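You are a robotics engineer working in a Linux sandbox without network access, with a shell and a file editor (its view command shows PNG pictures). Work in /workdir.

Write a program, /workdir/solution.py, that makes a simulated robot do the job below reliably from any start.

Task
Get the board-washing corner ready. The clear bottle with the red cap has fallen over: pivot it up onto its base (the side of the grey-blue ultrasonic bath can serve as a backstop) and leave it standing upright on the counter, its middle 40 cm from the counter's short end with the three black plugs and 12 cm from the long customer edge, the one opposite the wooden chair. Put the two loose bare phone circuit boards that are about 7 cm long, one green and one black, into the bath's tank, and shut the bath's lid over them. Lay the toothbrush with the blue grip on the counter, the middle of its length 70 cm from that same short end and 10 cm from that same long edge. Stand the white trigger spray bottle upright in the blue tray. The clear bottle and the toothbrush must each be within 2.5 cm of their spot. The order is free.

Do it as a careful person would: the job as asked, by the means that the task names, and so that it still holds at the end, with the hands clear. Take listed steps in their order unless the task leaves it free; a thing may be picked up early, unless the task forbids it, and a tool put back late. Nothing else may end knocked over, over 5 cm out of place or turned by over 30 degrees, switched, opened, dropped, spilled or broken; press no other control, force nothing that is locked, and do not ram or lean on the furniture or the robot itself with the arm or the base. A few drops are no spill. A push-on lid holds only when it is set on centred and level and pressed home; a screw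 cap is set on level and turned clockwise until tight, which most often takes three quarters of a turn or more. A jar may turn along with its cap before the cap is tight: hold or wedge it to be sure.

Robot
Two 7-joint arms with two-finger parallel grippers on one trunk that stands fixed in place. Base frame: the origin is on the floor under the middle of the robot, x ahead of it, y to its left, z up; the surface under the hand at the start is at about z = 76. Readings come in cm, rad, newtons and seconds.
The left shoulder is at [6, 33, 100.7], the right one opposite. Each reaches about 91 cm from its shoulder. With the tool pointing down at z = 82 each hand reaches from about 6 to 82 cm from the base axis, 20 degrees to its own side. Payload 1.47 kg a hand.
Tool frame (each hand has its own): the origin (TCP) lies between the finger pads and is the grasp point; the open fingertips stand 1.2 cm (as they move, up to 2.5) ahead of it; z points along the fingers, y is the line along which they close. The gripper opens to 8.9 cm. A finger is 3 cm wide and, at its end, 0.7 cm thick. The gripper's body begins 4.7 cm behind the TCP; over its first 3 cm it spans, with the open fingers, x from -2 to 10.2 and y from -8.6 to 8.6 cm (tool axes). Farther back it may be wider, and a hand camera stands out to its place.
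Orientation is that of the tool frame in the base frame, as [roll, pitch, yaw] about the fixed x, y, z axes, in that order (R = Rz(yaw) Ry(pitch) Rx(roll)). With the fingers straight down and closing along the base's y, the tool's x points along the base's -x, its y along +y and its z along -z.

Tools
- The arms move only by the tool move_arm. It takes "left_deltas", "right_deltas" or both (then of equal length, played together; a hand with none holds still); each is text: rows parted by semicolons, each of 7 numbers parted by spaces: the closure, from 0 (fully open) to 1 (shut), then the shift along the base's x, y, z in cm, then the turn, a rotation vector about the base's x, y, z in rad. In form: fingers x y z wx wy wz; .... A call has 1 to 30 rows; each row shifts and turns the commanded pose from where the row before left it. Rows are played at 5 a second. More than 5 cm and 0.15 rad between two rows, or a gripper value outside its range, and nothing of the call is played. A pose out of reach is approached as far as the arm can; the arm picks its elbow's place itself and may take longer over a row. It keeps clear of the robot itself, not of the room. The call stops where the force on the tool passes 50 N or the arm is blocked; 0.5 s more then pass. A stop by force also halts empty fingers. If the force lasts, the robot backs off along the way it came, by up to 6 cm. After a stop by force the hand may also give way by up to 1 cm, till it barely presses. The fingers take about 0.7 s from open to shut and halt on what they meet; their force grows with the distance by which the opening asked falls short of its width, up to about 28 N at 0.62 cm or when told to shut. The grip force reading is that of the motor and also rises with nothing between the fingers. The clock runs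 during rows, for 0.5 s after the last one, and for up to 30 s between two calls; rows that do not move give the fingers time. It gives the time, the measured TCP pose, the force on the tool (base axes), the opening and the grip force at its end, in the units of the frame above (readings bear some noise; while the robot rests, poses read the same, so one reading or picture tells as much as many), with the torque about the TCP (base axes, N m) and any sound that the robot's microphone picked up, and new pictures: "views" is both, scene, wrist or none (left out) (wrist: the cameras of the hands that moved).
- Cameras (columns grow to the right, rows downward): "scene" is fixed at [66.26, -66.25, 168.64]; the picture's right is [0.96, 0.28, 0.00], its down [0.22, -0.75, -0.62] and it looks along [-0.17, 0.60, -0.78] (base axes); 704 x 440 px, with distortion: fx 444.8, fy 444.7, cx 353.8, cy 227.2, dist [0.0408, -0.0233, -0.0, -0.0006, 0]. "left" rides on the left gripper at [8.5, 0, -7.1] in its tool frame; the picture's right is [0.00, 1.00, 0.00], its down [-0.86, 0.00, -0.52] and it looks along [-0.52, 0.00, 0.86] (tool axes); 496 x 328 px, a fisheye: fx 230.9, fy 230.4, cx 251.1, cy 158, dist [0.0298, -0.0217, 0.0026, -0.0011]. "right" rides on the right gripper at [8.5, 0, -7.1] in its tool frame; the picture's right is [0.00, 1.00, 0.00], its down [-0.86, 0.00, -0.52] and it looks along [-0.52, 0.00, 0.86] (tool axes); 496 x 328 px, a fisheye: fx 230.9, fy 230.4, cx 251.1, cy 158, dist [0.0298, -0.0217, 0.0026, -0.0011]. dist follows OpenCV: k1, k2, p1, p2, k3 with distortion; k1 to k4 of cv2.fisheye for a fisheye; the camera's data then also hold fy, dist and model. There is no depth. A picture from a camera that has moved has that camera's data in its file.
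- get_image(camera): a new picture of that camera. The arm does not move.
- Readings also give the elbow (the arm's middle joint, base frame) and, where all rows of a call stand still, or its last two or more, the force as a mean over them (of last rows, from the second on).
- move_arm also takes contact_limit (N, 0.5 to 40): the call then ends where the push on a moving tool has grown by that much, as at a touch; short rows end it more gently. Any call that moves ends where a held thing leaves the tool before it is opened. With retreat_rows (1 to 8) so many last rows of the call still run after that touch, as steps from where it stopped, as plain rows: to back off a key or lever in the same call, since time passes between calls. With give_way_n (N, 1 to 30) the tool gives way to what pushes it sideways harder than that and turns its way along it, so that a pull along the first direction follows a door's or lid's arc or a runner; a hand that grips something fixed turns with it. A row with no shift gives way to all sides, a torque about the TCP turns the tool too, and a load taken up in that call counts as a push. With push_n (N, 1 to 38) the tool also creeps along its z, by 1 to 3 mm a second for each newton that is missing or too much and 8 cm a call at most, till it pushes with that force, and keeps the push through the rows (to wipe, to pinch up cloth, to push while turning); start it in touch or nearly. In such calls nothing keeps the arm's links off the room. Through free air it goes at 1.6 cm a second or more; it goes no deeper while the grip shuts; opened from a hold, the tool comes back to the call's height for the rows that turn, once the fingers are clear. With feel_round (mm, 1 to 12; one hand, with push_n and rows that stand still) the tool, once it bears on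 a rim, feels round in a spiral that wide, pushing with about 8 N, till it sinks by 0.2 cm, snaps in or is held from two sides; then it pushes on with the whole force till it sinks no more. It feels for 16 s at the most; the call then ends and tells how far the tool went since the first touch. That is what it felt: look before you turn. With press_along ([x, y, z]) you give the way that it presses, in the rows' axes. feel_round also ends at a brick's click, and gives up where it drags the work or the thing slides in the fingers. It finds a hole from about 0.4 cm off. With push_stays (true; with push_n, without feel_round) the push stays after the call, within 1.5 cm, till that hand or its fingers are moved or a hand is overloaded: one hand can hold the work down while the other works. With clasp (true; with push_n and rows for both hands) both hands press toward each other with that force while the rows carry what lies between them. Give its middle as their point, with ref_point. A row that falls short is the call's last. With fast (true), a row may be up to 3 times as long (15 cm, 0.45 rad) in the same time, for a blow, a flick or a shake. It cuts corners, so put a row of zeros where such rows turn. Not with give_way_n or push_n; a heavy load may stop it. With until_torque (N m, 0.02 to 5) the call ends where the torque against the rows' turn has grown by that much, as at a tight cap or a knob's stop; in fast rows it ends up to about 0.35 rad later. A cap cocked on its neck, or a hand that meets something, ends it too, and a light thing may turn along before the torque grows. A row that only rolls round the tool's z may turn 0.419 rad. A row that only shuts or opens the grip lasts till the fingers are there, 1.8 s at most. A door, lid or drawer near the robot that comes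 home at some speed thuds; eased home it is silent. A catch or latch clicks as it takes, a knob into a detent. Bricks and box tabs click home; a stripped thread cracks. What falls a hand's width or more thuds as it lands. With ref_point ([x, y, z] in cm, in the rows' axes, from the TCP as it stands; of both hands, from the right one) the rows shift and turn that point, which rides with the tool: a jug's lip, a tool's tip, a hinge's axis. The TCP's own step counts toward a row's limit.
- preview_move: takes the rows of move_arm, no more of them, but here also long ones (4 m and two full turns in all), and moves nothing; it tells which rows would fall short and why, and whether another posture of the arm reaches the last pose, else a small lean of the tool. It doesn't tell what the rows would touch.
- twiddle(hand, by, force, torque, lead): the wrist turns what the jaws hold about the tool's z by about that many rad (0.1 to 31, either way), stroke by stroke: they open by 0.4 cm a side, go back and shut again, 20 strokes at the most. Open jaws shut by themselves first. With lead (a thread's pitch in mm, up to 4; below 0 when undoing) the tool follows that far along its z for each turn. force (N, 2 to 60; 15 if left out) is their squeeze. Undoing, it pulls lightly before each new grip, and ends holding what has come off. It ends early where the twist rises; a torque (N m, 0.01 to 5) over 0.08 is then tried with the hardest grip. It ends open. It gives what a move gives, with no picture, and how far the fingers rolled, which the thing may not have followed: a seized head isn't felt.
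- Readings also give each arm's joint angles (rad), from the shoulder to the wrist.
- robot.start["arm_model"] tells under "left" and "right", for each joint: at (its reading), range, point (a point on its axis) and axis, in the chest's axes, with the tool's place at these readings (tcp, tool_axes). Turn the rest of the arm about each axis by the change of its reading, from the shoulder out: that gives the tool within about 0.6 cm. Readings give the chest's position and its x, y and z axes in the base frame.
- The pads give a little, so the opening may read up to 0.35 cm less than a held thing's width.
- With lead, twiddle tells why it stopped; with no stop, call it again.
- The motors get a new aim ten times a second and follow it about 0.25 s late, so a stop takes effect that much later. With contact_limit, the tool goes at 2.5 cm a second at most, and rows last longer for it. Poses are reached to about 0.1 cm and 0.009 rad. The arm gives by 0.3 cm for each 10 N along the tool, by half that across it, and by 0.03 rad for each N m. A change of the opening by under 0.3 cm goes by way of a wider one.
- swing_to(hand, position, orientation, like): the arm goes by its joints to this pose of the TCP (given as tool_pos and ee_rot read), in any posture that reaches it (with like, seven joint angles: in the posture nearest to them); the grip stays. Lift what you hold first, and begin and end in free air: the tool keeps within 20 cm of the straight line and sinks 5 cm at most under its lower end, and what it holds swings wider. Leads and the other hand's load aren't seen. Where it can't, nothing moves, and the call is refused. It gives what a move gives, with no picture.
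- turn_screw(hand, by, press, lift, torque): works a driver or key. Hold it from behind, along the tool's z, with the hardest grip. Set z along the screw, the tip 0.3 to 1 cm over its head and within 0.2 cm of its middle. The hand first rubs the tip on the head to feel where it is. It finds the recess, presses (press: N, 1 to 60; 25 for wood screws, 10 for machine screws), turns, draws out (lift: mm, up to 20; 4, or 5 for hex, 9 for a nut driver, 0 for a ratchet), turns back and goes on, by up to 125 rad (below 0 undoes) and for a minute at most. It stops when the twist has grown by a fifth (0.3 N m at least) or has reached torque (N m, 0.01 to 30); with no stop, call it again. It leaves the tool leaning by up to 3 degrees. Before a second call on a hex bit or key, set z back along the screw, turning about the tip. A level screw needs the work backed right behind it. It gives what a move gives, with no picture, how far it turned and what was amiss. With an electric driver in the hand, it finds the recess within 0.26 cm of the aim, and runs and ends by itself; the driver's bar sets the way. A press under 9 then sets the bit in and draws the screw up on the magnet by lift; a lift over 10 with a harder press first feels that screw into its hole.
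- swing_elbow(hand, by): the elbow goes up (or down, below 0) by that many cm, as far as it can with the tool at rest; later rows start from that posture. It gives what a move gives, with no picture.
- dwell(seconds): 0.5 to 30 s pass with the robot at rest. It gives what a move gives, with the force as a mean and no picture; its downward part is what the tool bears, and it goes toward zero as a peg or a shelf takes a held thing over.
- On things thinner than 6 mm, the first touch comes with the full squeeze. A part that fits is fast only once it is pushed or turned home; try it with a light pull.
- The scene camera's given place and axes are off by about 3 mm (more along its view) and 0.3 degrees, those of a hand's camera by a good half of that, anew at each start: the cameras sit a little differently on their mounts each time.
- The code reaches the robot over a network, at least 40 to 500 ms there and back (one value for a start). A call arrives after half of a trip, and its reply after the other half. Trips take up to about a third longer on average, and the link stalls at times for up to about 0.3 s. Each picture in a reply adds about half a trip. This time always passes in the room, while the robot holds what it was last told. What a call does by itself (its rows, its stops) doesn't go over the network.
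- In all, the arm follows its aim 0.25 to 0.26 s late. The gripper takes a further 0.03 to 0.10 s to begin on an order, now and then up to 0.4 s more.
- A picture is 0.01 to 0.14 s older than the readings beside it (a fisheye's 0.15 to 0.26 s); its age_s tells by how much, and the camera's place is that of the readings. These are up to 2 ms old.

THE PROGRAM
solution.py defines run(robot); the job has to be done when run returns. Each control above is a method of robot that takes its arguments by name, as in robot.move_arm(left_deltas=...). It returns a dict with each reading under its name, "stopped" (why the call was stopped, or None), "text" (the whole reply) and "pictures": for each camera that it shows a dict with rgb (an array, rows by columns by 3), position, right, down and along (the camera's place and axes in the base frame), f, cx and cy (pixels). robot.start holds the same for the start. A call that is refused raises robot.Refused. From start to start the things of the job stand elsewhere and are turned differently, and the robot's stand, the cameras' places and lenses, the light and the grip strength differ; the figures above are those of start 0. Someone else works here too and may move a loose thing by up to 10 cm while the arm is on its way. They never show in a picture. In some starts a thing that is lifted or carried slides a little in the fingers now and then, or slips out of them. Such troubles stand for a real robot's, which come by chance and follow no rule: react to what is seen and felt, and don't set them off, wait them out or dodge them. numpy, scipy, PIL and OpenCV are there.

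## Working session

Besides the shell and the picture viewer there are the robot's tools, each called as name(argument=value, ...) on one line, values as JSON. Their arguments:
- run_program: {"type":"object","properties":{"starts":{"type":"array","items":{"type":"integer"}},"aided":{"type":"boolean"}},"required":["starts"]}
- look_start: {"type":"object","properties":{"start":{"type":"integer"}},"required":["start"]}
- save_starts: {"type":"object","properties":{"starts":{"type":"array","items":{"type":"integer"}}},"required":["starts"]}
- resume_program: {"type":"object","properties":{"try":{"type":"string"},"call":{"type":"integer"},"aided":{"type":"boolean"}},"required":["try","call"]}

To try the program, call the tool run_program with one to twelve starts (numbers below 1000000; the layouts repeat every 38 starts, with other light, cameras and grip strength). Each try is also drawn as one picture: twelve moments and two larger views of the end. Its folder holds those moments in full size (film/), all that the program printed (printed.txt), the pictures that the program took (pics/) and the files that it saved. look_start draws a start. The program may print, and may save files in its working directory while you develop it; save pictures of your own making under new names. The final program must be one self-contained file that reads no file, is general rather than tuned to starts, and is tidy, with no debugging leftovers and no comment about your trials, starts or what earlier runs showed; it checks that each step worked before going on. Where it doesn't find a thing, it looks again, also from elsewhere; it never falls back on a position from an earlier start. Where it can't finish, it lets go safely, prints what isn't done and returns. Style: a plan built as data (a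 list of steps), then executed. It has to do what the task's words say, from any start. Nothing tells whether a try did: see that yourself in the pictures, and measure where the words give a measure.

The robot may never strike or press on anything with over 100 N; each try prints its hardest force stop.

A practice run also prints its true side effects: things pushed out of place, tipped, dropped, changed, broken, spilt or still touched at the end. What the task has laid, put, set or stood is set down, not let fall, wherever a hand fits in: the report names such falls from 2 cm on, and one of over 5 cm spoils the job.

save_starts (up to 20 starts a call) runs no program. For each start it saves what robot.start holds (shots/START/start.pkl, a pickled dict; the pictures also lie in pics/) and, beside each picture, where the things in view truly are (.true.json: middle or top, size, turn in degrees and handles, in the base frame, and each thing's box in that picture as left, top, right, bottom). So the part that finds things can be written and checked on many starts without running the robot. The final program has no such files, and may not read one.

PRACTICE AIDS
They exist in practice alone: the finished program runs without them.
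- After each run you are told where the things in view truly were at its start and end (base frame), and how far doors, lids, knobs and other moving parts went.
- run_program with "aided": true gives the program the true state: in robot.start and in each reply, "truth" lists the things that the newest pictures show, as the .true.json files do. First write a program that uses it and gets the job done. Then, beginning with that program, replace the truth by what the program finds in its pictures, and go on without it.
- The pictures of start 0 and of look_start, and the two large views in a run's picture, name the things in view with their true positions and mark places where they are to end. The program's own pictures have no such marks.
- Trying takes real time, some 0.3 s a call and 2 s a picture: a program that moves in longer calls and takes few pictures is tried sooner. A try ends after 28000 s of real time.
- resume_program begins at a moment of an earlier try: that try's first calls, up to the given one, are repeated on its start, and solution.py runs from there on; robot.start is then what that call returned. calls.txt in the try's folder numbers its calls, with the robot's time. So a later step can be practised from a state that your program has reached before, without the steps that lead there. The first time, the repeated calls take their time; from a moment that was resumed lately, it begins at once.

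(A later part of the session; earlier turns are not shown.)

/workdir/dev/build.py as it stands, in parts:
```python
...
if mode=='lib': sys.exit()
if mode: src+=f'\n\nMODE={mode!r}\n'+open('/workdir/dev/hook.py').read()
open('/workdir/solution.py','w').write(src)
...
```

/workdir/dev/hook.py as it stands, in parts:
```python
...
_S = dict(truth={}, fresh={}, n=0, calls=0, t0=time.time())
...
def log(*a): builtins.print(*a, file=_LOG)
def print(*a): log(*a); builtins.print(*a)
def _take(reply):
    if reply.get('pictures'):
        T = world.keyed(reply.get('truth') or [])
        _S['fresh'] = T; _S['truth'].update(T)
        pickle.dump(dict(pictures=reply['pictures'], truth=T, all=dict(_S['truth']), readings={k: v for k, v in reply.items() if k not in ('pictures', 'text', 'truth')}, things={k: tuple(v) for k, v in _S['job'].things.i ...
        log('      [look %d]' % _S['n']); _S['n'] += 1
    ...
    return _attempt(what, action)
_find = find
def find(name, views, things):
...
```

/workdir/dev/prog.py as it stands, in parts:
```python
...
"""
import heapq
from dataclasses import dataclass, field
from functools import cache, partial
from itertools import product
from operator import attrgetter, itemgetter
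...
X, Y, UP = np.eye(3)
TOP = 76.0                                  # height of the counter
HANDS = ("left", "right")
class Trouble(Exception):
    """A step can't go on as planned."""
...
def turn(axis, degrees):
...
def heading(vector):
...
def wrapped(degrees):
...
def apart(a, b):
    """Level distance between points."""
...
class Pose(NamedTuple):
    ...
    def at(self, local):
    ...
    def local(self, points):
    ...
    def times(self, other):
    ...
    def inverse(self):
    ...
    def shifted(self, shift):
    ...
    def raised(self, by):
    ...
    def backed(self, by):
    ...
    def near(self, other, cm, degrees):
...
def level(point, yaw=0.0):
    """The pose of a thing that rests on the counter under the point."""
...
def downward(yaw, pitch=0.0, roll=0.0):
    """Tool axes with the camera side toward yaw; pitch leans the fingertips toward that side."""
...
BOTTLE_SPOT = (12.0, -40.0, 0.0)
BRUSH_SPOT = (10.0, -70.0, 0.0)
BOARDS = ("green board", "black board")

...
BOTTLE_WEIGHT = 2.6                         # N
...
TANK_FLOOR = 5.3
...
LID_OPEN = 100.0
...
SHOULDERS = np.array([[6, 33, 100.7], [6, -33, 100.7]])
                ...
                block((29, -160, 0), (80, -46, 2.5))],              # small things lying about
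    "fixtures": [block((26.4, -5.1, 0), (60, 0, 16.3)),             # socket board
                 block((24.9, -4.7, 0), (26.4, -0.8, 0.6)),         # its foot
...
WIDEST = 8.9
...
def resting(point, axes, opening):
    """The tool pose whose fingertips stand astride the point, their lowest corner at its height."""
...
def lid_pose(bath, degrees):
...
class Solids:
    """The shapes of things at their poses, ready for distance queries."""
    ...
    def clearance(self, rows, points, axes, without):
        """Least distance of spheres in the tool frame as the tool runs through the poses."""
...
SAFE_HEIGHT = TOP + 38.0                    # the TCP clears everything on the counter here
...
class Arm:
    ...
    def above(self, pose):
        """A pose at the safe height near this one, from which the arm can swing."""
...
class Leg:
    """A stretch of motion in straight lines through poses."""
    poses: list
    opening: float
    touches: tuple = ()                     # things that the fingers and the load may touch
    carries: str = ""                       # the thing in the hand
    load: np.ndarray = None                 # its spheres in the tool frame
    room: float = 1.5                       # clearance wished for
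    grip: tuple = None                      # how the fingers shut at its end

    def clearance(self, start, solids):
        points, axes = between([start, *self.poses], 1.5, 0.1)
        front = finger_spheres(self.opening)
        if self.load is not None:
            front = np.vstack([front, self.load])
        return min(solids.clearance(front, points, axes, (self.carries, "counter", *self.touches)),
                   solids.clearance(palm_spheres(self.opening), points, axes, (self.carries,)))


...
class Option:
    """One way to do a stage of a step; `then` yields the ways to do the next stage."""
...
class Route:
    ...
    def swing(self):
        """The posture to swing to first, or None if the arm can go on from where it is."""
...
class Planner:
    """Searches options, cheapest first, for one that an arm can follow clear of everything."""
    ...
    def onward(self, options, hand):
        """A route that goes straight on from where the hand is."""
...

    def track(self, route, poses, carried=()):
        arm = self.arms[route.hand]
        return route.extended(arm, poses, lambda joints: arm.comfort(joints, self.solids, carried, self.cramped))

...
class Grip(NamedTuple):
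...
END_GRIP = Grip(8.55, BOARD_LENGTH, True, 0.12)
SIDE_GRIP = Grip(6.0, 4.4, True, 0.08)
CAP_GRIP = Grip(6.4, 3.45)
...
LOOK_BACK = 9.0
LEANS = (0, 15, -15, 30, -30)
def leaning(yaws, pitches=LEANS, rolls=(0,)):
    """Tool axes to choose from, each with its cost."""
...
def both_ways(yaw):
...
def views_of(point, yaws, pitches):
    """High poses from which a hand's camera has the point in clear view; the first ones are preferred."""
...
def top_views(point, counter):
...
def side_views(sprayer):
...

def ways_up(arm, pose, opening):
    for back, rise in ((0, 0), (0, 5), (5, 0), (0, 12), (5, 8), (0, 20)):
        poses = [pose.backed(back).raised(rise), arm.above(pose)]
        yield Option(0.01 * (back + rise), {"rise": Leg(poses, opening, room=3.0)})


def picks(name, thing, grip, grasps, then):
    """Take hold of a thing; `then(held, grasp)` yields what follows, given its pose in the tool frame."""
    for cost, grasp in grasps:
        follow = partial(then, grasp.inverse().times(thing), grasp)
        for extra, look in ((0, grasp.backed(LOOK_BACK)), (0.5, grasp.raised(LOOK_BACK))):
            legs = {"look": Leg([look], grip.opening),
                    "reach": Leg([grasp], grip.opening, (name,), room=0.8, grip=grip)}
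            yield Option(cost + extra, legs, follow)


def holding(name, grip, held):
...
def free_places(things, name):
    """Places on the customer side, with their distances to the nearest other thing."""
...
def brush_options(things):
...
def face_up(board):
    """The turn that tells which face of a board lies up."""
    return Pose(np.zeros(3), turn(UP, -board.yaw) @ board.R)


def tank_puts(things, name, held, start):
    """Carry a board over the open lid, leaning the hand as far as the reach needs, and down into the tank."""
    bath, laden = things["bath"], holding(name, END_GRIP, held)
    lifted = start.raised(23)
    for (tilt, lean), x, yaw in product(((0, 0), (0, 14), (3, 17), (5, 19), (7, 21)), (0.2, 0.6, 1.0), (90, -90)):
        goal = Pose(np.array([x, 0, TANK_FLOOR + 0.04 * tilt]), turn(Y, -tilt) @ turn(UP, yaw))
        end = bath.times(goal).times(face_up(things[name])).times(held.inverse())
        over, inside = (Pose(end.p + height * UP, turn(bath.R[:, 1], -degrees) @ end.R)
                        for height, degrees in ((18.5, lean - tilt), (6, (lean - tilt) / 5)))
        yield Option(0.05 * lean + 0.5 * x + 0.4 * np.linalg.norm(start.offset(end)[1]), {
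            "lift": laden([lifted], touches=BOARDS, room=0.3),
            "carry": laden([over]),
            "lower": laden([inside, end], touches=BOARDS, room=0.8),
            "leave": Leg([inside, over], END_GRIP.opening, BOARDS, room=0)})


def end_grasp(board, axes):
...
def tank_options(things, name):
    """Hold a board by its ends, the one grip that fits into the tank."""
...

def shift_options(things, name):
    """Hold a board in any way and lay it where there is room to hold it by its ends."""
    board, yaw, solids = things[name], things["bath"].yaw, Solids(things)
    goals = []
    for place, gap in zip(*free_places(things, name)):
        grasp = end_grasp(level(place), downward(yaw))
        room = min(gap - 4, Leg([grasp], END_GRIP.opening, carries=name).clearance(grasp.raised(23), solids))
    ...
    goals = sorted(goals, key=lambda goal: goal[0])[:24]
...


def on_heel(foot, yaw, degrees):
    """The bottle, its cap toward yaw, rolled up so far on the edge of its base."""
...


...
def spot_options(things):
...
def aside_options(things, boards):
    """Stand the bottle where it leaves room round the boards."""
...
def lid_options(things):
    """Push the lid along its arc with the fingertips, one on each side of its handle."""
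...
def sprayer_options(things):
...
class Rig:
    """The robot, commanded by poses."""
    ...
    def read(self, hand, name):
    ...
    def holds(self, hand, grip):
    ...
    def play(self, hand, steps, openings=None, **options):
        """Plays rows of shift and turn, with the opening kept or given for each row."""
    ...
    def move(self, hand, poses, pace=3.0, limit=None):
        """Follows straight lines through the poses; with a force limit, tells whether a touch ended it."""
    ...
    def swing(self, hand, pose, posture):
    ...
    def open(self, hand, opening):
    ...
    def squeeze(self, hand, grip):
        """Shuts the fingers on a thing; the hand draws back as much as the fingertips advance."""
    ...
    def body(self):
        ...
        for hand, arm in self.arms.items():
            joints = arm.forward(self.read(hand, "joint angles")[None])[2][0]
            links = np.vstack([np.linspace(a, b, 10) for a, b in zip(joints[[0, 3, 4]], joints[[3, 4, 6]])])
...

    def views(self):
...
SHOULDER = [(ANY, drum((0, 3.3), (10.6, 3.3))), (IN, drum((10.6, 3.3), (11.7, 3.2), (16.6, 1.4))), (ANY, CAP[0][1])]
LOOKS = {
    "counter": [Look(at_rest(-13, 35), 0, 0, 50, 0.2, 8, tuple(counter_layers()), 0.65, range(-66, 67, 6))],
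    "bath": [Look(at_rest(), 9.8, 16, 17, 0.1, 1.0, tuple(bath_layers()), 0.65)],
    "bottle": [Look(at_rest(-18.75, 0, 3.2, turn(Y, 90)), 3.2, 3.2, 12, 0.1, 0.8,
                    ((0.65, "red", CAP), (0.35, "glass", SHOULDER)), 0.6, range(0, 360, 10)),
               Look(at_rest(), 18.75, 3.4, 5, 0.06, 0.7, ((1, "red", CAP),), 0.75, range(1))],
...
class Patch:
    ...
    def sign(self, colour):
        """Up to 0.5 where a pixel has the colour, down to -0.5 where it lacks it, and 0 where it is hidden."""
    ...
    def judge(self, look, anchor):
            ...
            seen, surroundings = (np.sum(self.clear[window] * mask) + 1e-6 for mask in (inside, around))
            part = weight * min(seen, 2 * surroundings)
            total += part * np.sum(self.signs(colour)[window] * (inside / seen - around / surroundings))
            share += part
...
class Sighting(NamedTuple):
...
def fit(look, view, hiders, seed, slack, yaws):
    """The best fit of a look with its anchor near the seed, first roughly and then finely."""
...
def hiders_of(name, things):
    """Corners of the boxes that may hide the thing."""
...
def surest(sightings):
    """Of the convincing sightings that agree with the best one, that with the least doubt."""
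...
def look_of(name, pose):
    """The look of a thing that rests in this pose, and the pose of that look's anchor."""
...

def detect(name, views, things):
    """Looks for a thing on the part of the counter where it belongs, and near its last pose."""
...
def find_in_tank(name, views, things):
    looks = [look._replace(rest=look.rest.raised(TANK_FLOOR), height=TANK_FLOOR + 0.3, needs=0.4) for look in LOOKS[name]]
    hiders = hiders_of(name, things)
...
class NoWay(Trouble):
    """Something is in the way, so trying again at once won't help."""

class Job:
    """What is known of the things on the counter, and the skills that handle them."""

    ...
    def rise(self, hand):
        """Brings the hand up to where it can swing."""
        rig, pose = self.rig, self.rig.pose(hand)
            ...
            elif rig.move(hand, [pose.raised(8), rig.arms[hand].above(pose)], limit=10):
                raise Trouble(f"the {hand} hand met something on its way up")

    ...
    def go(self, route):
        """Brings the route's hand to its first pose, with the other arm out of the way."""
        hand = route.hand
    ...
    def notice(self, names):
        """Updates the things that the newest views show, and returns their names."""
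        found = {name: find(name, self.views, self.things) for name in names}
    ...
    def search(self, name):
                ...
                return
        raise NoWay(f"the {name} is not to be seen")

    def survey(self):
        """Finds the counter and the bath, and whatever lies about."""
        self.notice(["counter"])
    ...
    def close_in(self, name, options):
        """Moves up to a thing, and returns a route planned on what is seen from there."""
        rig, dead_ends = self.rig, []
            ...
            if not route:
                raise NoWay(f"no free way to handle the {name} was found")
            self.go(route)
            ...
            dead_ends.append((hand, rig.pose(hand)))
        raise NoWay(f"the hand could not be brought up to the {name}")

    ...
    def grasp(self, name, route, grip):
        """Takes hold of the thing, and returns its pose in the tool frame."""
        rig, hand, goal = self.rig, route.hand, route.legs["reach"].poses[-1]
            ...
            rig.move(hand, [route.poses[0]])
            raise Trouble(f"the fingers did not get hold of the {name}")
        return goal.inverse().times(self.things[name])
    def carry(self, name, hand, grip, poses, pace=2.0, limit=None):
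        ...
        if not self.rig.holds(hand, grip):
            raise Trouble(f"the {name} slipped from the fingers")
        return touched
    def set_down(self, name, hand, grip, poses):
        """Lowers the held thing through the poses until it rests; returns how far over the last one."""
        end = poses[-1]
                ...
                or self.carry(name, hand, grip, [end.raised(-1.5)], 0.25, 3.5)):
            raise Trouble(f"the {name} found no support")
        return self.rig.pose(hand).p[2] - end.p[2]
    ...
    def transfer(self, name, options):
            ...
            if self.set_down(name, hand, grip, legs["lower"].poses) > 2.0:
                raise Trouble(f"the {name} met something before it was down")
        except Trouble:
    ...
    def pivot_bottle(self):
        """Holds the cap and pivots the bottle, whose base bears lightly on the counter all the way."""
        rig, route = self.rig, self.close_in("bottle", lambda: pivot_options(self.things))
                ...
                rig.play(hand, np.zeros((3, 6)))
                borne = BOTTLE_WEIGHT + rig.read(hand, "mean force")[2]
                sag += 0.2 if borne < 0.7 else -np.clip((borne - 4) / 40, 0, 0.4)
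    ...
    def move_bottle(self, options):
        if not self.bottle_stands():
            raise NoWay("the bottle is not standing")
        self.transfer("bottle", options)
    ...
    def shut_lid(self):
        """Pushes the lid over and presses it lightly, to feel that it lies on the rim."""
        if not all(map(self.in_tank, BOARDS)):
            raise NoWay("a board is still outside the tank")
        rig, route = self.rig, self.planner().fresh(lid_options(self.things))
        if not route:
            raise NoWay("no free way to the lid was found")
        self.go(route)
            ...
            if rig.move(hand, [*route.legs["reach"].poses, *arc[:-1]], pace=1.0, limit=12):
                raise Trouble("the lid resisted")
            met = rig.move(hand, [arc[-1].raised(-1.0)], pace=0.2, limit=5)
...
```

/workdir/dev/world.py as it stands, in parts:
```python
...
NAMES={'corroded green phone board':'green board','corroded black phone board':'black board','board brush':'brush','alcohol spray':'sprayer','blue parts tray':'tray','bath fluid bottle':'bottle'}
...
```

```bash
cd /workdir && export OMP_NUM_THREADS=1 && python3 - <<'E'
s=open('src/50_vision.py').read()
a=s.index('def track('); b=s.index('def detect(')
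s=s[:a]+'''def track(name, views, things, doubt):
    """Looks for a thing round its last pose, which stands if it agrees with a view that is less sure.

    Returns a sighting or None, and whether that place is in view at all.
    """
    last, hiders = things[name], hiders_of(name, things)
    usual, anchor = look_of(name, last)
    glimpses = [fit(usual, view, hiders, anchor.p, 0.6, [anchor.yaw]) for view in views]
    glimpses = [seen for seen in glimpses if seen and seen.share > 0.3 and seen.doubt < 2.5]
    if not glimpses:
        return None, False

    def agrees(seen):
        return seen.margin > 0 and seen.pose.near(last, 0.6 * (doubt + seen.doubt), 180 if len(usual.turns) == 1 else 20)

    glimpse, kept = min(glimpses, key=attrgetter("doubt")), Sighting(last, 0, 0, doubt)
    if agrees(glimpse) and glimpse.doubt > 1.1 * doubt:
        return kept, True
    looks = [look for look in LOOKS[name] if look.height == usual.height]
    sighting = surest(fit(look, view, hiders, anchor.p, 3, look.turns) for look in looks for view in views)
    if sighting and not (sighting.doubt > 1.1 * doubt and (agrees(sighting) or agrees(glimpse))):
        return sighting, True
    return kept if sighting or agrees(glimpse) else None, True


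'''+s[b:]
s=s.replace('height=TANK_FLOOR + 0.3, needs=0.4)','height=TANK_FLOOR + 0.3, needs=0.35)')
s=s.replace('(0.35, "glass", SHOULDER)), 0.6,','(0.35, "glass", SHOULDER)), 0.52,')
s=s.replace('''            part = weight * min(seen, 2 * surroundings)
''','''            part = weight * min(seen, 2 * surroundings) * (seen > 0.02)
''')
open('src/50_vision.py','w').write(s)

s=open('src/30_planning.py').read()
s=s.replace('''    grip: tuple = None                      # how the fingers shut at its end
''','''    grip: tuple = None                      # how the fingers shut at its end
    onward: Callable = None                 # the ways to go on from a pose with the thing held
''')
open('src/30_planning.py','w').write(s)

s=open('src/35_options.py').read()
s=s.replace('room=0.8, grip=grip)}','room=0.8, grip=grip, onward=follow)}')
s=s.replace('''        follow = partial(then, grasp.inverse().times(thing), grasp)
''','''        follow = partial(then, grasp.inverse().times(thing))
''').replace("yield Option(cost + extra, legs, follow)","yield Option(cost + extra, legs, partial(follow, grasp))")
s=s.replace('''    return Pose(np.zeros(3), turn(UP, -board.yaw) @ board.R)''','''    return Pose(np.zeros(3), turn(X, 180 * (board.R[2, 2] < 0)))''')
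s=s.replace('''    lifted = start.raised(23)
''','''    lifted = start.raised(TOP + 23 - start.times(held).p[2])
''')
s=s.replace('''def ways_up(''','''def tank_views(bath):
    for pitch in (0, 14, 24):
        yield Option(0.05 * pitch, {"look": Leg([Pose(bath.at((0, 0, 27)), downward(bath.yaw, pitch))], WIDEST)})


def ways_up(''')
a=s.index('def shift_options('); b=s.index('def on_heel(')
s=s[:a]+'''def roomy_places(things, name):
    """Places, with their costs, where a board could be held by its ends; the nearest and freest first."""
    solids, found = Solids(things), []
    for place, gap in zip(*free_places(things, name)):
        grasp = end_grasp(level(place), downward(things["bath"].yaw))
        room = min(gap - 4, Leg([grasp], END_GRIP.opening, carries=name).clearance(grasp.raised(23), solids))
        cramped = 2 * max(0, 3.5 - room) + max(0, 38 - apart(SHOULDERS, place).min())
        if room > 1:
            found.append((0.05 * apart(place, things[name].p) + cramped, place))
    return sorted(found, key=itemgetter(0))


def shift_options(things, name):
    """Hold a board in any way and lay it where there is room to hold it by its ends."""
    board = things[name]
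    goals = [(cost, level(place, things["bath"].yaw + spin).times(face_up(board)))
             for cost, place in roomy_places(things, name)[:4] for spin in (90, -90, 60, -60, 120, -120)]
    for grip, across, points in ((SIDE_GRIP, 0, ((-0.8, 0, 0), (-2.4, 0, 0), (0.6, 0, 0))), (END_GRIP, 90, ((0, -0.7, 0),))):
        grasps = [(2 * cost + 0.5 * rank, resting(level(board.at(point)).p, axes, grip.opening))
                  for cost, axes in leaning(both_ways(board.yaw + across), (*LEANS, 42, -42))
                  for rank, point in enumerate(points)]
        yield from picks(name, board, grip, grasps, partial(puts, name, grip, goals, 1.2))


def drags(places, board, name, start):
    laden = holding(name, Grip(0, 0), start.inverse().times(board))
    for cost, place in places:
        end = start.shifted(place - level(board.p).p)
        path = [start.shifted(0.25 * (end.p - start.p)), end]
        yield Option(cost, {"free": laden(path[:1], touches=(*BOARDS, "bath", "bottle", "fixtures"), room=0),
                            "drag": laden(path[1:], touches=BOARDS, room=0.5),
                            "leave": Leg([end.backed(LOOK_BACK)], 0, BOARDS, room=0)})


def drag_options(things, name):
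    """Slide a board that can't be held to a roomy place, with the shut fingers pressed on top of it."""
    board, places = things[name], roomy_places(things, name)[:12]
    others = [things[other].p for other in BOARDS if other != name and other in things]
    for u, (cost, axes) in product((-0.3, -2.2, 1.6), leaning(range(0, 360, 30), (0, 20, -20, 35, -35, 48, -48))):
        point = level(board.at((u, -0.3, 0))).p + 0.35 * UP
        start = resting(point, axes, 0)
        crowded = sum(max(0, 5 - apart(point, other)) for other in others)
        yield Option(cost + 0.3 * abs(u) + crowded, {
            "look": Leg([start.backed(LOOK_BACK)], SIDE_GRIP.opening),
            "reach": Leg([start], 0, BOARDS, room=0.8)}, partial(drags, places, board, name, start))


'''+s[b:]
open('src/35_options.py','w').write(s)
E
cat > src/70_job.py <<'E'
# ------------------------------------------------------------------------------------- the job

THINGS = ("bath", "bottle", "tray", "sprayer", "brush", *BOARDS)
USUAL_AREAS = {"bath": (24, -28), "bottle": (16, -30), "green board": (14, -20), "black board": (14, -20),
               "tray": (20, -62), "brush": (30, -66), "sprayer": (14, -100)}
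SEARCH_AREAS = ((8, -32), (30, -16), (10, -50), (40, -34), (30, -66), (8, -76), (20, -96), (12, -120))


class NoWay(Trouble):
    """Something is in the way, so trying again at once won't help."""


class Job:
    """What is known of the things on the counter, and the skills that handle them."""

    def __init__(self, robot):
        self.rig = Rig(robot)
        self.views = self.rig.views()
        self.things = {"robot": Pose(np.zeros(3), np.eye(3))}   # the last known poses
        self.doubts = {}                    # how far off they may be; a lost thing has no entry
        self.misses = defaultdict(list)     # for each thing, the approaches that ended in a failed grasp
        self.parked = set()
        self.lid_shut = False

    # ---- getting about

    def planner(self, **checks):
        rig = self.rig
        return Planner(rig.arms, {hand: rig.pose(hand) for hand in HANDS},
                       {hand: rig.read(hand, "joint angles") for hand in HANDS}, Solids(self.things), **checks)

    def rise(self, hand):
        """Brings the hand up to where it can swing."""
        rig, pose = self.rig, self.rig.pose(hand)
        if pose.p[2] < SAFE_HEIGHT - 2:
            route = self.planner().onward(ways_up(rig.arms[hand], pose, rig.opening[hand]), hand)
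            if route:
                rig.move(hand, route.legs["rise"].poses)
            elif rig.move(hand, [pose.raised(8), rig.arms[hand].above(pose)], limit=10):
                raise Trouble(f"the {hand} hand met something on its way up")

    def park(self, hand):
        if hand not in self.parked:
            arm = self.rig.arms[hand]
            side = np.sign(arm.shoulder[1])
            pose = Pose(np.array([26, side * 60, SAFE_HEIGHT + 4]), downward(side * 50))
            postures = arm.postures(pose)
            self.rise(hand)
            self.rig.swing(hand, pose, postures[np.argmin(np.abs(postures[:, 2]))])
            self.parked.add(hand)

    def go(self, route):
        """Brings the route's hand to its first pose, with the other arm out of the way."""
        hand = route.hand
        for other in set(HANDS) - {hand}:
            self.park(other)
        self.parked.discard(hand)
        if route.swing is not None:
            self.rise(hand)
            self.rig.swing(hand, self.rig.arms[hand].above(route.poses[0]), route.swing)
        self.rig.open(hand, route.legs["look"].opening)
        self.rig.move(hand, [route.poses[0]])

    # ---- looking

    def believe(self, name, pose, doubt):
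        self.things[name], self.doubts[name] = pose, doubt
        if name == "counter":
            self.things["fixtures"] = pose
        if name == "bath":
            self.things["lid"] = lid_pose(pose, LID_OPEN)

    def notice(self, wanted=None, held=None):
        """Updates the things that the newest views show, and returns their names."""
        seen = set()
        for name in THINGS:
            if name == held or self.in_tank(name) or (name == "bath" and self.lid_shut):
                continue
            sighting, worth_a_search = None, True
            if name in self.doubts:
                sighting, worth_a_search = track(name, self.views, self.things, self.doubts[name])
            if not sighting and (worth_a_search or name == wanted):
                sighting = detect(name, self.views, self.things)
            if sighting:
                self.believe(name, sighting.pose, sighting.doubt)
                seen.add(name)
        return seen

    def look(self, hand, wanted=None, held=None):
        self.views = self.rig.look(hand)
        return self.notice(wanted, held)

    def take_views(self, options):
        """Takes pictures from one of these poses; tells whether one could be reached."""
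        route = self.planner().fresh(options)
        if route:
            self.go(route)
            self.views = self.rig.look(route.hand)
        return bool(route)

    def search(self, name):
        """Looks for a thing where it was, then along the counter, and for a board lastly in the tank."""
        counter, last = self.things["counter"], self.things.get(name)
        places = counter.at([(*area, 0) for area in (USUAL_AREAS[name], *SEARCH_AREAS)])
        stations = [top_views(place, counter) for place in sorted(places, key=partial(apart, last.p if last else places[0]))]
        if last:
            stations.insert(0, side_views(last) if name == "sprayer" else top_views(last.p, counter))
        for options in stations:
            if self.take_views(options) and name in self.notice(name) and self.doubts[name] < 1.3:
                return
        self.doubts.pop(name, None)
        if name in BOARDS and last and self.take_views(tank_views(self.things["bath"])):
            if sighting := find_in_tank(name, self.views, self.things):
                self.believe(name, sighting.pose, sighting.doubt)
                raise Trouble(f"the {name} has fallen into the tank")
        raise NoWay(f"the {name} is not to be seen")

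    def survey(self):
        """Finds the counter and the bath, and whatever lies about."""
        stations = [views_of(np.array([45, y, TOP]), (0, 30, -30), (23, 35)) for y in (30, 0, -30)]
        while not (sighting := find_counter(self.views)):
            if not stations:
                raise NoWay("the counter is not to be seen")
            self.take_views(stations.pop(0))
        self.believe("counter", sighting.pose, 3.0)
        self.notice()
        for area in ((12, -18), (20, -64), (10, -100)):
            counter = self.things["counter"]
            if self.take_views(top_views(counter.at((*area, 0)), counter)):
                if sighting := track("counter", self.views, self.things, self.doubts["counter"])[0]:
                    self.believe("counter", sighting.pose, sighting.doubt)
                self.notice()
        if self.doubts.get("bath", np.inf) > 1.5:
            self.search("bath")

    def close_in(self, name, options):
        """Moves up to a thing, and returns a route planned on what is seen from there."""
        rig, misses = self.rig, self.misses[name]
        dead_ends = [approach for approach in misses if sum(approach[1].near(pose, 2.5, 10) for _, pose in misses) > 1]
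        for _ in range(6):
            if name not in self.doubts:
                self.search(name)
            route = self.planner().fresh(options(), dead_ends)
            if not route:
                raise NoWay(f"no free way to handle the {name} was found")
            self.go(route)
            hand = route.hand
            if name not in self.look(hand, name) or self.doubts[name] > 1.3:
                dead_ends.append((hand, rig.pose(hand)))
                self.search(name)
                continue
            nearby = [option for option in options() if option.poses[0].near(rig.pose(hand), 2.5, 10)]
            route = self.planner(approve=rig.can_follow).onward(nearby, hand)
            if route:
                rig.open(hand, route.legs["look"].opening)
                rig.move(hand, [route.poses[0]])
                return route
            dead_ends.append((hand, rig.pose(hand)))
        raise NoWay(f"the hand could not be brought up to the {name}")

    # ---- handling

    def touch_down(self, hand, goal):
        """Lowers the fingertips gently; tells whether they met something at the goal's height."""
        early = self.rig.move(hand, [goal.raised(1.0)], pace=1.5, limit=3)
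        met = not early and self.rig.move(hand, [goal.raised(-0.8)], pace=0.2, limit=3)
        return met and self.rig.pose(hand).p[2] < goal.p[2] + 0.55

    def grasp(self, name, route):
        """Takes hold of the thing, and returns its pose in the tool frame."""
        rig, hand, reach = self.rig, route.hand, route.legs["reach"]
        grip, goal = reach.grip, reach.poses[-1]
        reached = self.touch_down(hand, goal) if grip.on_counter else not rig.move(hand, [goal], pace=1.5, limit=3)
        if reached:
            rig.squeeze(hand, grip)
        if not (reached and rig.holds(hand, grip)):
            self.misses[name].append((hand, route.poses[0]))
            self.let_go(hand, grip.opening, [route.poses[0]])
            raise Trouble(f"the fingers did not get hold of the {name}")
        return goal.inverse().times(self.things[name])

    def carry(self, name, hand, grip, poses, pace=2.0, limit=None):
        touched = self.rig.move(hand, poses, pace, limit)
        if not self.rig.holds(hand, grip):
            raise Trouble(f"the {name} slipped from the fingers")
        return touched

    def set_down(self, name, hand, grip, poses):
        """Lowers the held thing through the poses until it rests; returns how far over the last one."""
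        end = poses[-1]
        if not (self.carry(name, hand, grip, [*poses[:-1], end.raised(0.6)], 1.0, 3.5)
                or self.carry(name, hand, grip, [end.raised(-1.5)], 0.25, 3.5)):
            raise Trouble(f"the {name} found no support")
        return self.rig.pose(hand).p[2] - end.p[2]

    def let_go(self, hand, opening, poses):
        self.rig.open(hand, opening)
        self.rig.move(hand, poses, pace=1.5)

    def give_up(self, name, hand, grip, held, trail):
        """Takes the thing back the way it came, if it is still held, and lets go; it must be found anew."""
        rig = self.rig
        with suppress(Trouble):
            if rig.holds(hand, grip):
                self.carry(name, hand, grip, [rig.pose(hand).raised(0.3), *trail[:0:-1]], pace=1.2)
                self.set_down(name, hand, grip, trail[:1])
        with suppress(Trouble):
            if rig.holds(hand, grip):
                rig.move(hand, [rig.pose(hand).raised(-30)], pace=1.0, limit=1.5)
        pose = rig.pose(hand).times(held)
        self.things[name] = Pose(np.array([*pose.p[:2], self.things[name].p[2]]), pose.R)
        del self.doubts[name]
        self.let_go(hand, grip.opening, [rig.pose(hand).raised(5)])

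    def transfer(self, name, options):
        """Picks a thing up, carries it over its goal, looks once more, and sets it down."""
        rig, route = self.rig, self.close_in(name, options)
        hand, reach = route.hand, route.legs["reach"]
        held, grip = self.grasp(name, route), reach.grip
        trail = [rig.pose(hand)]

        def bring():
            for leg, pace in (("lift", 1.0), ("carry", 2.0)):
                self.carry(name, hand, grip, route.legs[leg].poses, pace)
                trail.extend(route.legs[leg].poses)

        try:
            bring()
            before, self.views = dict(self.things), rig.look(hand)
            self.things[name] = rig.pose(hand).times(held)
            seen = self.notice(held=name)
            self.things[name] = before[name]
            if any(other not in before or not self.things[other].near(before[other], 0.6, 180) for other in seen):
                route = self.planner().onward(reach.onward(rig.pose(hand)), hand)
                if not route:
                    raise Trouble(f"the place for the {name} is no longer free")
                bring()
            if self.set_down(name, hand, grip, route.legs["lower"].poses) > 2.0:
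                raise Trouble(f"the {name} met something before it was down")
        except Trouble:
            self.give_up(name, hand, grip, held, trail)
            raise
        self.believe(name, rig.pose(hand).times(held), 0.9)
        self.let_go(hand, route.legs["leave"].opening, route.legs["leave"].poses)
        self.confirm(name, hand)

    def confirm(self, name, hand):
        """Looks where a thing that was just handled has come to rest."""
        if name not in self.look(hand, name) and not self.in_tank(name):
            self.search(name)

    # ---- skills

    def lay_brush(self):
        self.transfer("brush", lambda: brush_options(self.things))

    def put_board(self, name):
        self.transfer(name, lambda: tank_options(self.things, name))

    def put_free_board(self, name):
        if name not in self.things:
            raise NoWay(f"the {name} is not in sight yet")
        self.put_board(name)

    def shift_board(self, name):
        self.transfer(name, lambda: shift_options(self.things, name))

    def drag_board(self, name):
        rig, route = self.rig, self.close_in(name, lambda: drag_options(self.things, name))
        hand, goal, end = route.hand, route.legs["reach"].poses[-1], route.legs["drag"].poses[-1]
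        rig.open(hand, 0)
        if self.touch_down(hand, goal):
            rig.move(hand, [end.raised(rig.pose(hand).p[2] - goal.p[2] - 0.1)], pace=0.6, limit=12)
            self.believe(name, self.things[name].shifted((rig.pose(hand).p - goal.p) * [1, 1, 0]), 2.0)
        else:
            self.misses[name].append((hand, route.poses[0]))
        rig.move(hand, [rig.pose(hand).backed(LOOK_BACK)])
        rig.open(hand, WIDEST)
        self.confirm(name, hand)

    def free_and_put_board(self, name):
        """Puts a board into the tank or, where there is no room for that, first moves it to a freer place."""
        for skill in (self.put_board, self.shift_board):
            try:
                return skill(name)
            except NoWay:
                if name not in self.doubts:
                    raise
        return self.drag_board(name)

    def pivot_bottle(self):
        """Holds the cap and pivots the bottle, whose base bears lightly on the counter all the way."""
        rig, route = self.rig, self.close_in("bottle", self.pivot_options)
        hand, arc = route.hand, route.legs["raise"].poses + route.legs["pivot"].poses
        held = self.grasp("bottle", route)
        sag, trail = 0.2, [rig.pose(hand)]
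        try:
            for poses in (arc[i:i + 3] for i in range(0, len(arc), 3)):
                self.carry("bottle", hand, CAP_GRIP, [pose.raised(-sag) for pose in poses], pace=1.2)
                trail += poses
                rig.play(hand, np.zeros((3, 6)))
                borne = BOTTLE_WEIGHT + rig.read(hand, "mean force")[2]
                sag += 0.2 if borne < 0.7 else -np.clip((borne - 4) / 40, 0, 0.4)
        except Trouble:
            self.give_up("bottle", hand, CAP_GRIP, held, trail)
            raise
        self.believe("bottle", level(rig.pose(hand).at(held.p)), 0.9)
        self.let_go(hand, CAP_GRIP.opening, route.legs["leave"].poses)
        self.confirm("bottle", hand)

    def pivot_options(self):
        if self.bottle_stands():
            raise Trouble("the bottle is standing already")
        return pivot_options(self.things)

    def move_bottle(self, options):
        def while_standing():
            if not self.bottle_stands():
                raise NoWay("the bottle is not standing")
            return options()
        self.transfer("bottle", while_standing)

    def clear_bottle_from_boards(self):
        boards = [name for name in BOARDS if name in self.things and not self.in_tank(name)]
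        self.move_bottle(lambda: aside_options(self.things, boards) if boards else spot_options(self.things))

    def place_bottle(self):
        self.move_bottle(lambda: spot_options(self.things))

    def shut_lid(self):
        """Pushes the lid over and presses it lightly, to feel that it lies on the rim."""
        if not all(map(self.in_tank, BOARDS)):
            raise NoWay("a board is still outside the tank")
        self.take_views(tank_views(self.things["bath"]))
        self.notice("bath")
        rig, route = self.rig, self.planner().fresh(lid_options(self.things))
        if not route:
            raise NoWay("no free way to the lid was found")
        self.go(route)
        hand, arc = route.hand, route.legs["push"].poses
        try:
            if rig.move(hand, [*route.legs["reach"].poses, *arc[:-1]], pace=1.0, limit=12):
                raise Trouble("the lid resisted")
            met = rig.move(hand, [arc[-1].raised(-1.0)], pace=0.2, limit=5)
            self.lid_shut = met and abs(rig.pose(hand).p[2] - arc[-1].p[2]) < 0.5
        finally:
            rig.move(hand, [rig.pose(hand).backed(LOOK_BACK)])
        if self.lid_shut:
            self.things["lid"] = lid_pose(self.things["bath"], 0)
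        self.look(hand)

    def stand_sprayer(self):
        self.search("tray")
        self.search("sprayer")
        self.transfer("sprayer", lambda: sprayer_options(self.things))

    def inspect(self):
        """Looks over the places where things were left."""
        counter = self.things["counter"]
        if self.take_views(top_views(counter.at((14, -56, 0)), counter)):
            self.notice()

    def withdraw(self):
        for hand in HANDS:
            self.park(hand)

    # ---- checks

    def knows(self, *names):
        return all(name in self.doubts for name in names)

    def on_spot(self, name, spot):
        return self.knows(name) and apart(self.things[name].p, self.things["counter"].at(spot)) < 1.7

    def in_tank(self, name):
        if name not in BOARDS or not self.knows(name, "bath"):
            return False
        x, y, z = self.things["bath"].local(self.things[name].p)
        return abs(x) < 3.8 and abs(y) < 6.5 and z > TANK_FLOOR - 1

    def bottle_stands(self):
        return self.knows("bottle") and self.things["bottle"].R[2, 2] > 0.95

    def bottle_on_spot(self):
        return self.bottle_stands() and self.on_spot("bottle", BOTTLE_SPOT)

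    def bottle_clear_of_boards(self):
        return all(self.in_tank(name) or (apart(self.things[name].p, self.things["bottle"].p) > 14
                                          if self.knows(name, "bottle") else self.bottle_on_spot())
                   for name in BOARDS)

    def sprayer_in_tray(self):
        if not self.knows("sprayer", "tray"):
            return False
        u, v, _ = self.things["tray"].local(self.things["sprayer"].p)
        return abs(u) < 2.8 and abs(v) < 1.8


E
cat > src/80_plan.py <<'E'
# ------------------------------------------------------------------------------------ the plan


class Step(NamedTuple):
    what: str
    do: Callable
    done: Callable
    asked: bool = True                      # False for a step that only eases a later one


SURVEY = Step("find the counter and the bath", Job.survey, lambda job: job.knows("counter", "bath"))
PLAN = [
    *(Step(f"put the {name} into the tank if it lies free",
           partial(Job.put_free_board, name=name), partial(Job.in_tank, name=name), asked=False) for name in BOARDS),
    Step("pivot the bottle up onto its base", Job.pivot_bottle, Job.bottle_stands),
    Step("stand the bottle clear of the boards", Job.clear_bottle_from_boards, Job.bottle_clear_of_boards, asked=False),
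    *(Step(f"put the {name} into the tank",
           partial(Job.free_and_put_board, name=name), partial(Job.in_tank, name=name)) for name in BOARDS),
    Step("stand the bottle on its spot", Job.place_bottle, Job.bottle_on_spot),
    Step("shut the lid", Job.shut_lid, lambda job: job.lid_shut),
    Step("lay the toothbrush on its spot", Job.lay_brush, lambda job: job.on_spot("brush", BRUSH_SPOT)),
    Step("stand the spray bottle in the tray", Job.stand_sprayer, Job.sprayer_in_tray),
]
ROUNDS = 3
TRIES = 4


def attempt(what, action):
    """Runs an action; tells whether another try at once could help."""
    try:
        action()
    except Trouble as trouble:
        print(f"{what}: {trouble}")
        return not isinstance(trouble, NoWay)
    return True


def carry_out(step, job):
    for _ in range(TRIES):
        if step.done(job) or not attempt(step.what, partial(step.do, job)):
            break
    return step.done(job)


def run(robot):
    job = Job(robot)
    undone = [step for step in PLAN if step.asked]
    for _ in range(ROUNDS if carry_out(SURVEY, job) else 0):
        for step in PLAN:
            carry_out(step, job)
        attempt("inspect the work", job.inspect)
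        undone = [step for step in PLAN if step.asked and not step.done(job)]
        if not undone:
            break
    attempt("draw the arms back", job.withdraw)
    print("Not done: " + "; ".join(step.what for step in undone) if undone else "All steps are done.")
E
python3 - <<'E'
s=open('/workdir/src/10_geometry.py').read()
s=s.replace('import heapq\n','import heapq\nfrom collections import defaultdict\nfrom contextlib import suppress\n')
open('/workdir/src/10_geometry.py','w').write(s)
s=open('/workdir/dev/hook.py').read()
a=s.index('_find = find')
s=s[:a]+'''def _true(name):
    F = dict(_S['truth'])
    F.pop('lid', None)
    if 'lid' in _S['fresh']: F['lid'] = _S['fresh']['lid']
    return world.poses(_P, F).get(name), any(world.NAMES.get(k) == name for k in _S['fresh'])
def _err(name, pose):
    true, fresh = _true(name)
    if true is None: return ''
    if name == 'bottle':
        d = pose.at((0, 0, 19)) - true.at((0, 0, 19)); y = 0 if pose.R[2, 2] > .9 else wrapped(heading(pose.R[:, 2]) - heading(true.R[:, 2]))
    elif name == 'counter':
        return 'err spots %s %s' % tuple(true.local(pose.at(s))[:2] - s[:2] for s in (BOTTLE_SPOT, BRUSH_SPOT))
    else:
        d = pose.p - true.p; y = wrapped(pose.yaw - true.yaw)
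        if name == 'tray': y = (y + 90) % 180 - 90
        if pose.R[2, 2] * true.R[2, 2] < 0: y = 999
    bad = (np.linalg.norm(d[:2]) > 1.5 or abs(y) > 12) and fresh
    return 'err %s %.0f%s%s' % (d, y, '' if fresh else ' stale', ' BAD' if bad else '')
def _wrap(f, label):
    def g(name, *a):
        t0 = time.time(); r = f(name, *a); s = r[0] if label == 'track' else r
        if label == 'track' and not r[1]: return r
        log('      %s %s' % (label, name), 'None' if not s else ('kept' if s.share == 0 else 'm%.2f sh%.2f d%.2f' % s[1:]) + ' %s %.0f ' % (s.pose.p, s.pose.yaw) + _err(name, s.pose), '%.1fs' % (time.time() - t0))
        return r
    return g
track, detect, find_in_tank = _wrap(track, 'track'), _wrap(detect, 'detect'), _wrap(find_in_tank, 'tank')
_fc = find_counter
def find_counter(views):
    s = _fc(views); log('      counter', s and ('m%.2f sh%.2f d%.2f ' % s[1:] + _err('counter', s.pose))); return s
'''
s=s.replace("tag=_S.get('tag'))","doubts=dict(_S['job'].doubts) if 'job' in _S else {}, tag=_S.get('tag'))")
open('/workdir/dev/hook.py','w').write(s)
E
python3 dev/build.py dev; python3 -c "
import sys; sys.path.insert(0,'/workdir/dev'); import prog"; python3 -m pyflakes dev/prog.py 2>&1 | head
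```

```text
1767 lines
python3.13: No module named pyflakes
```

```bash
cd /workdir && ls && wc -l src/*.py dev/hook.py
```

```text
dev
pics
runs
shots
solution.py
src
start0
v
  111 src/10_geometry.py
  158 src/20_shapes.py
  240 src/30_planning.py
  272 src/35_options.py
  104 src/40_rig.py
  361 src/50_vision.py
  398 src/70_job.py
   56 src/80_plan.py
   63 dev/hook.py
 1763 total
```

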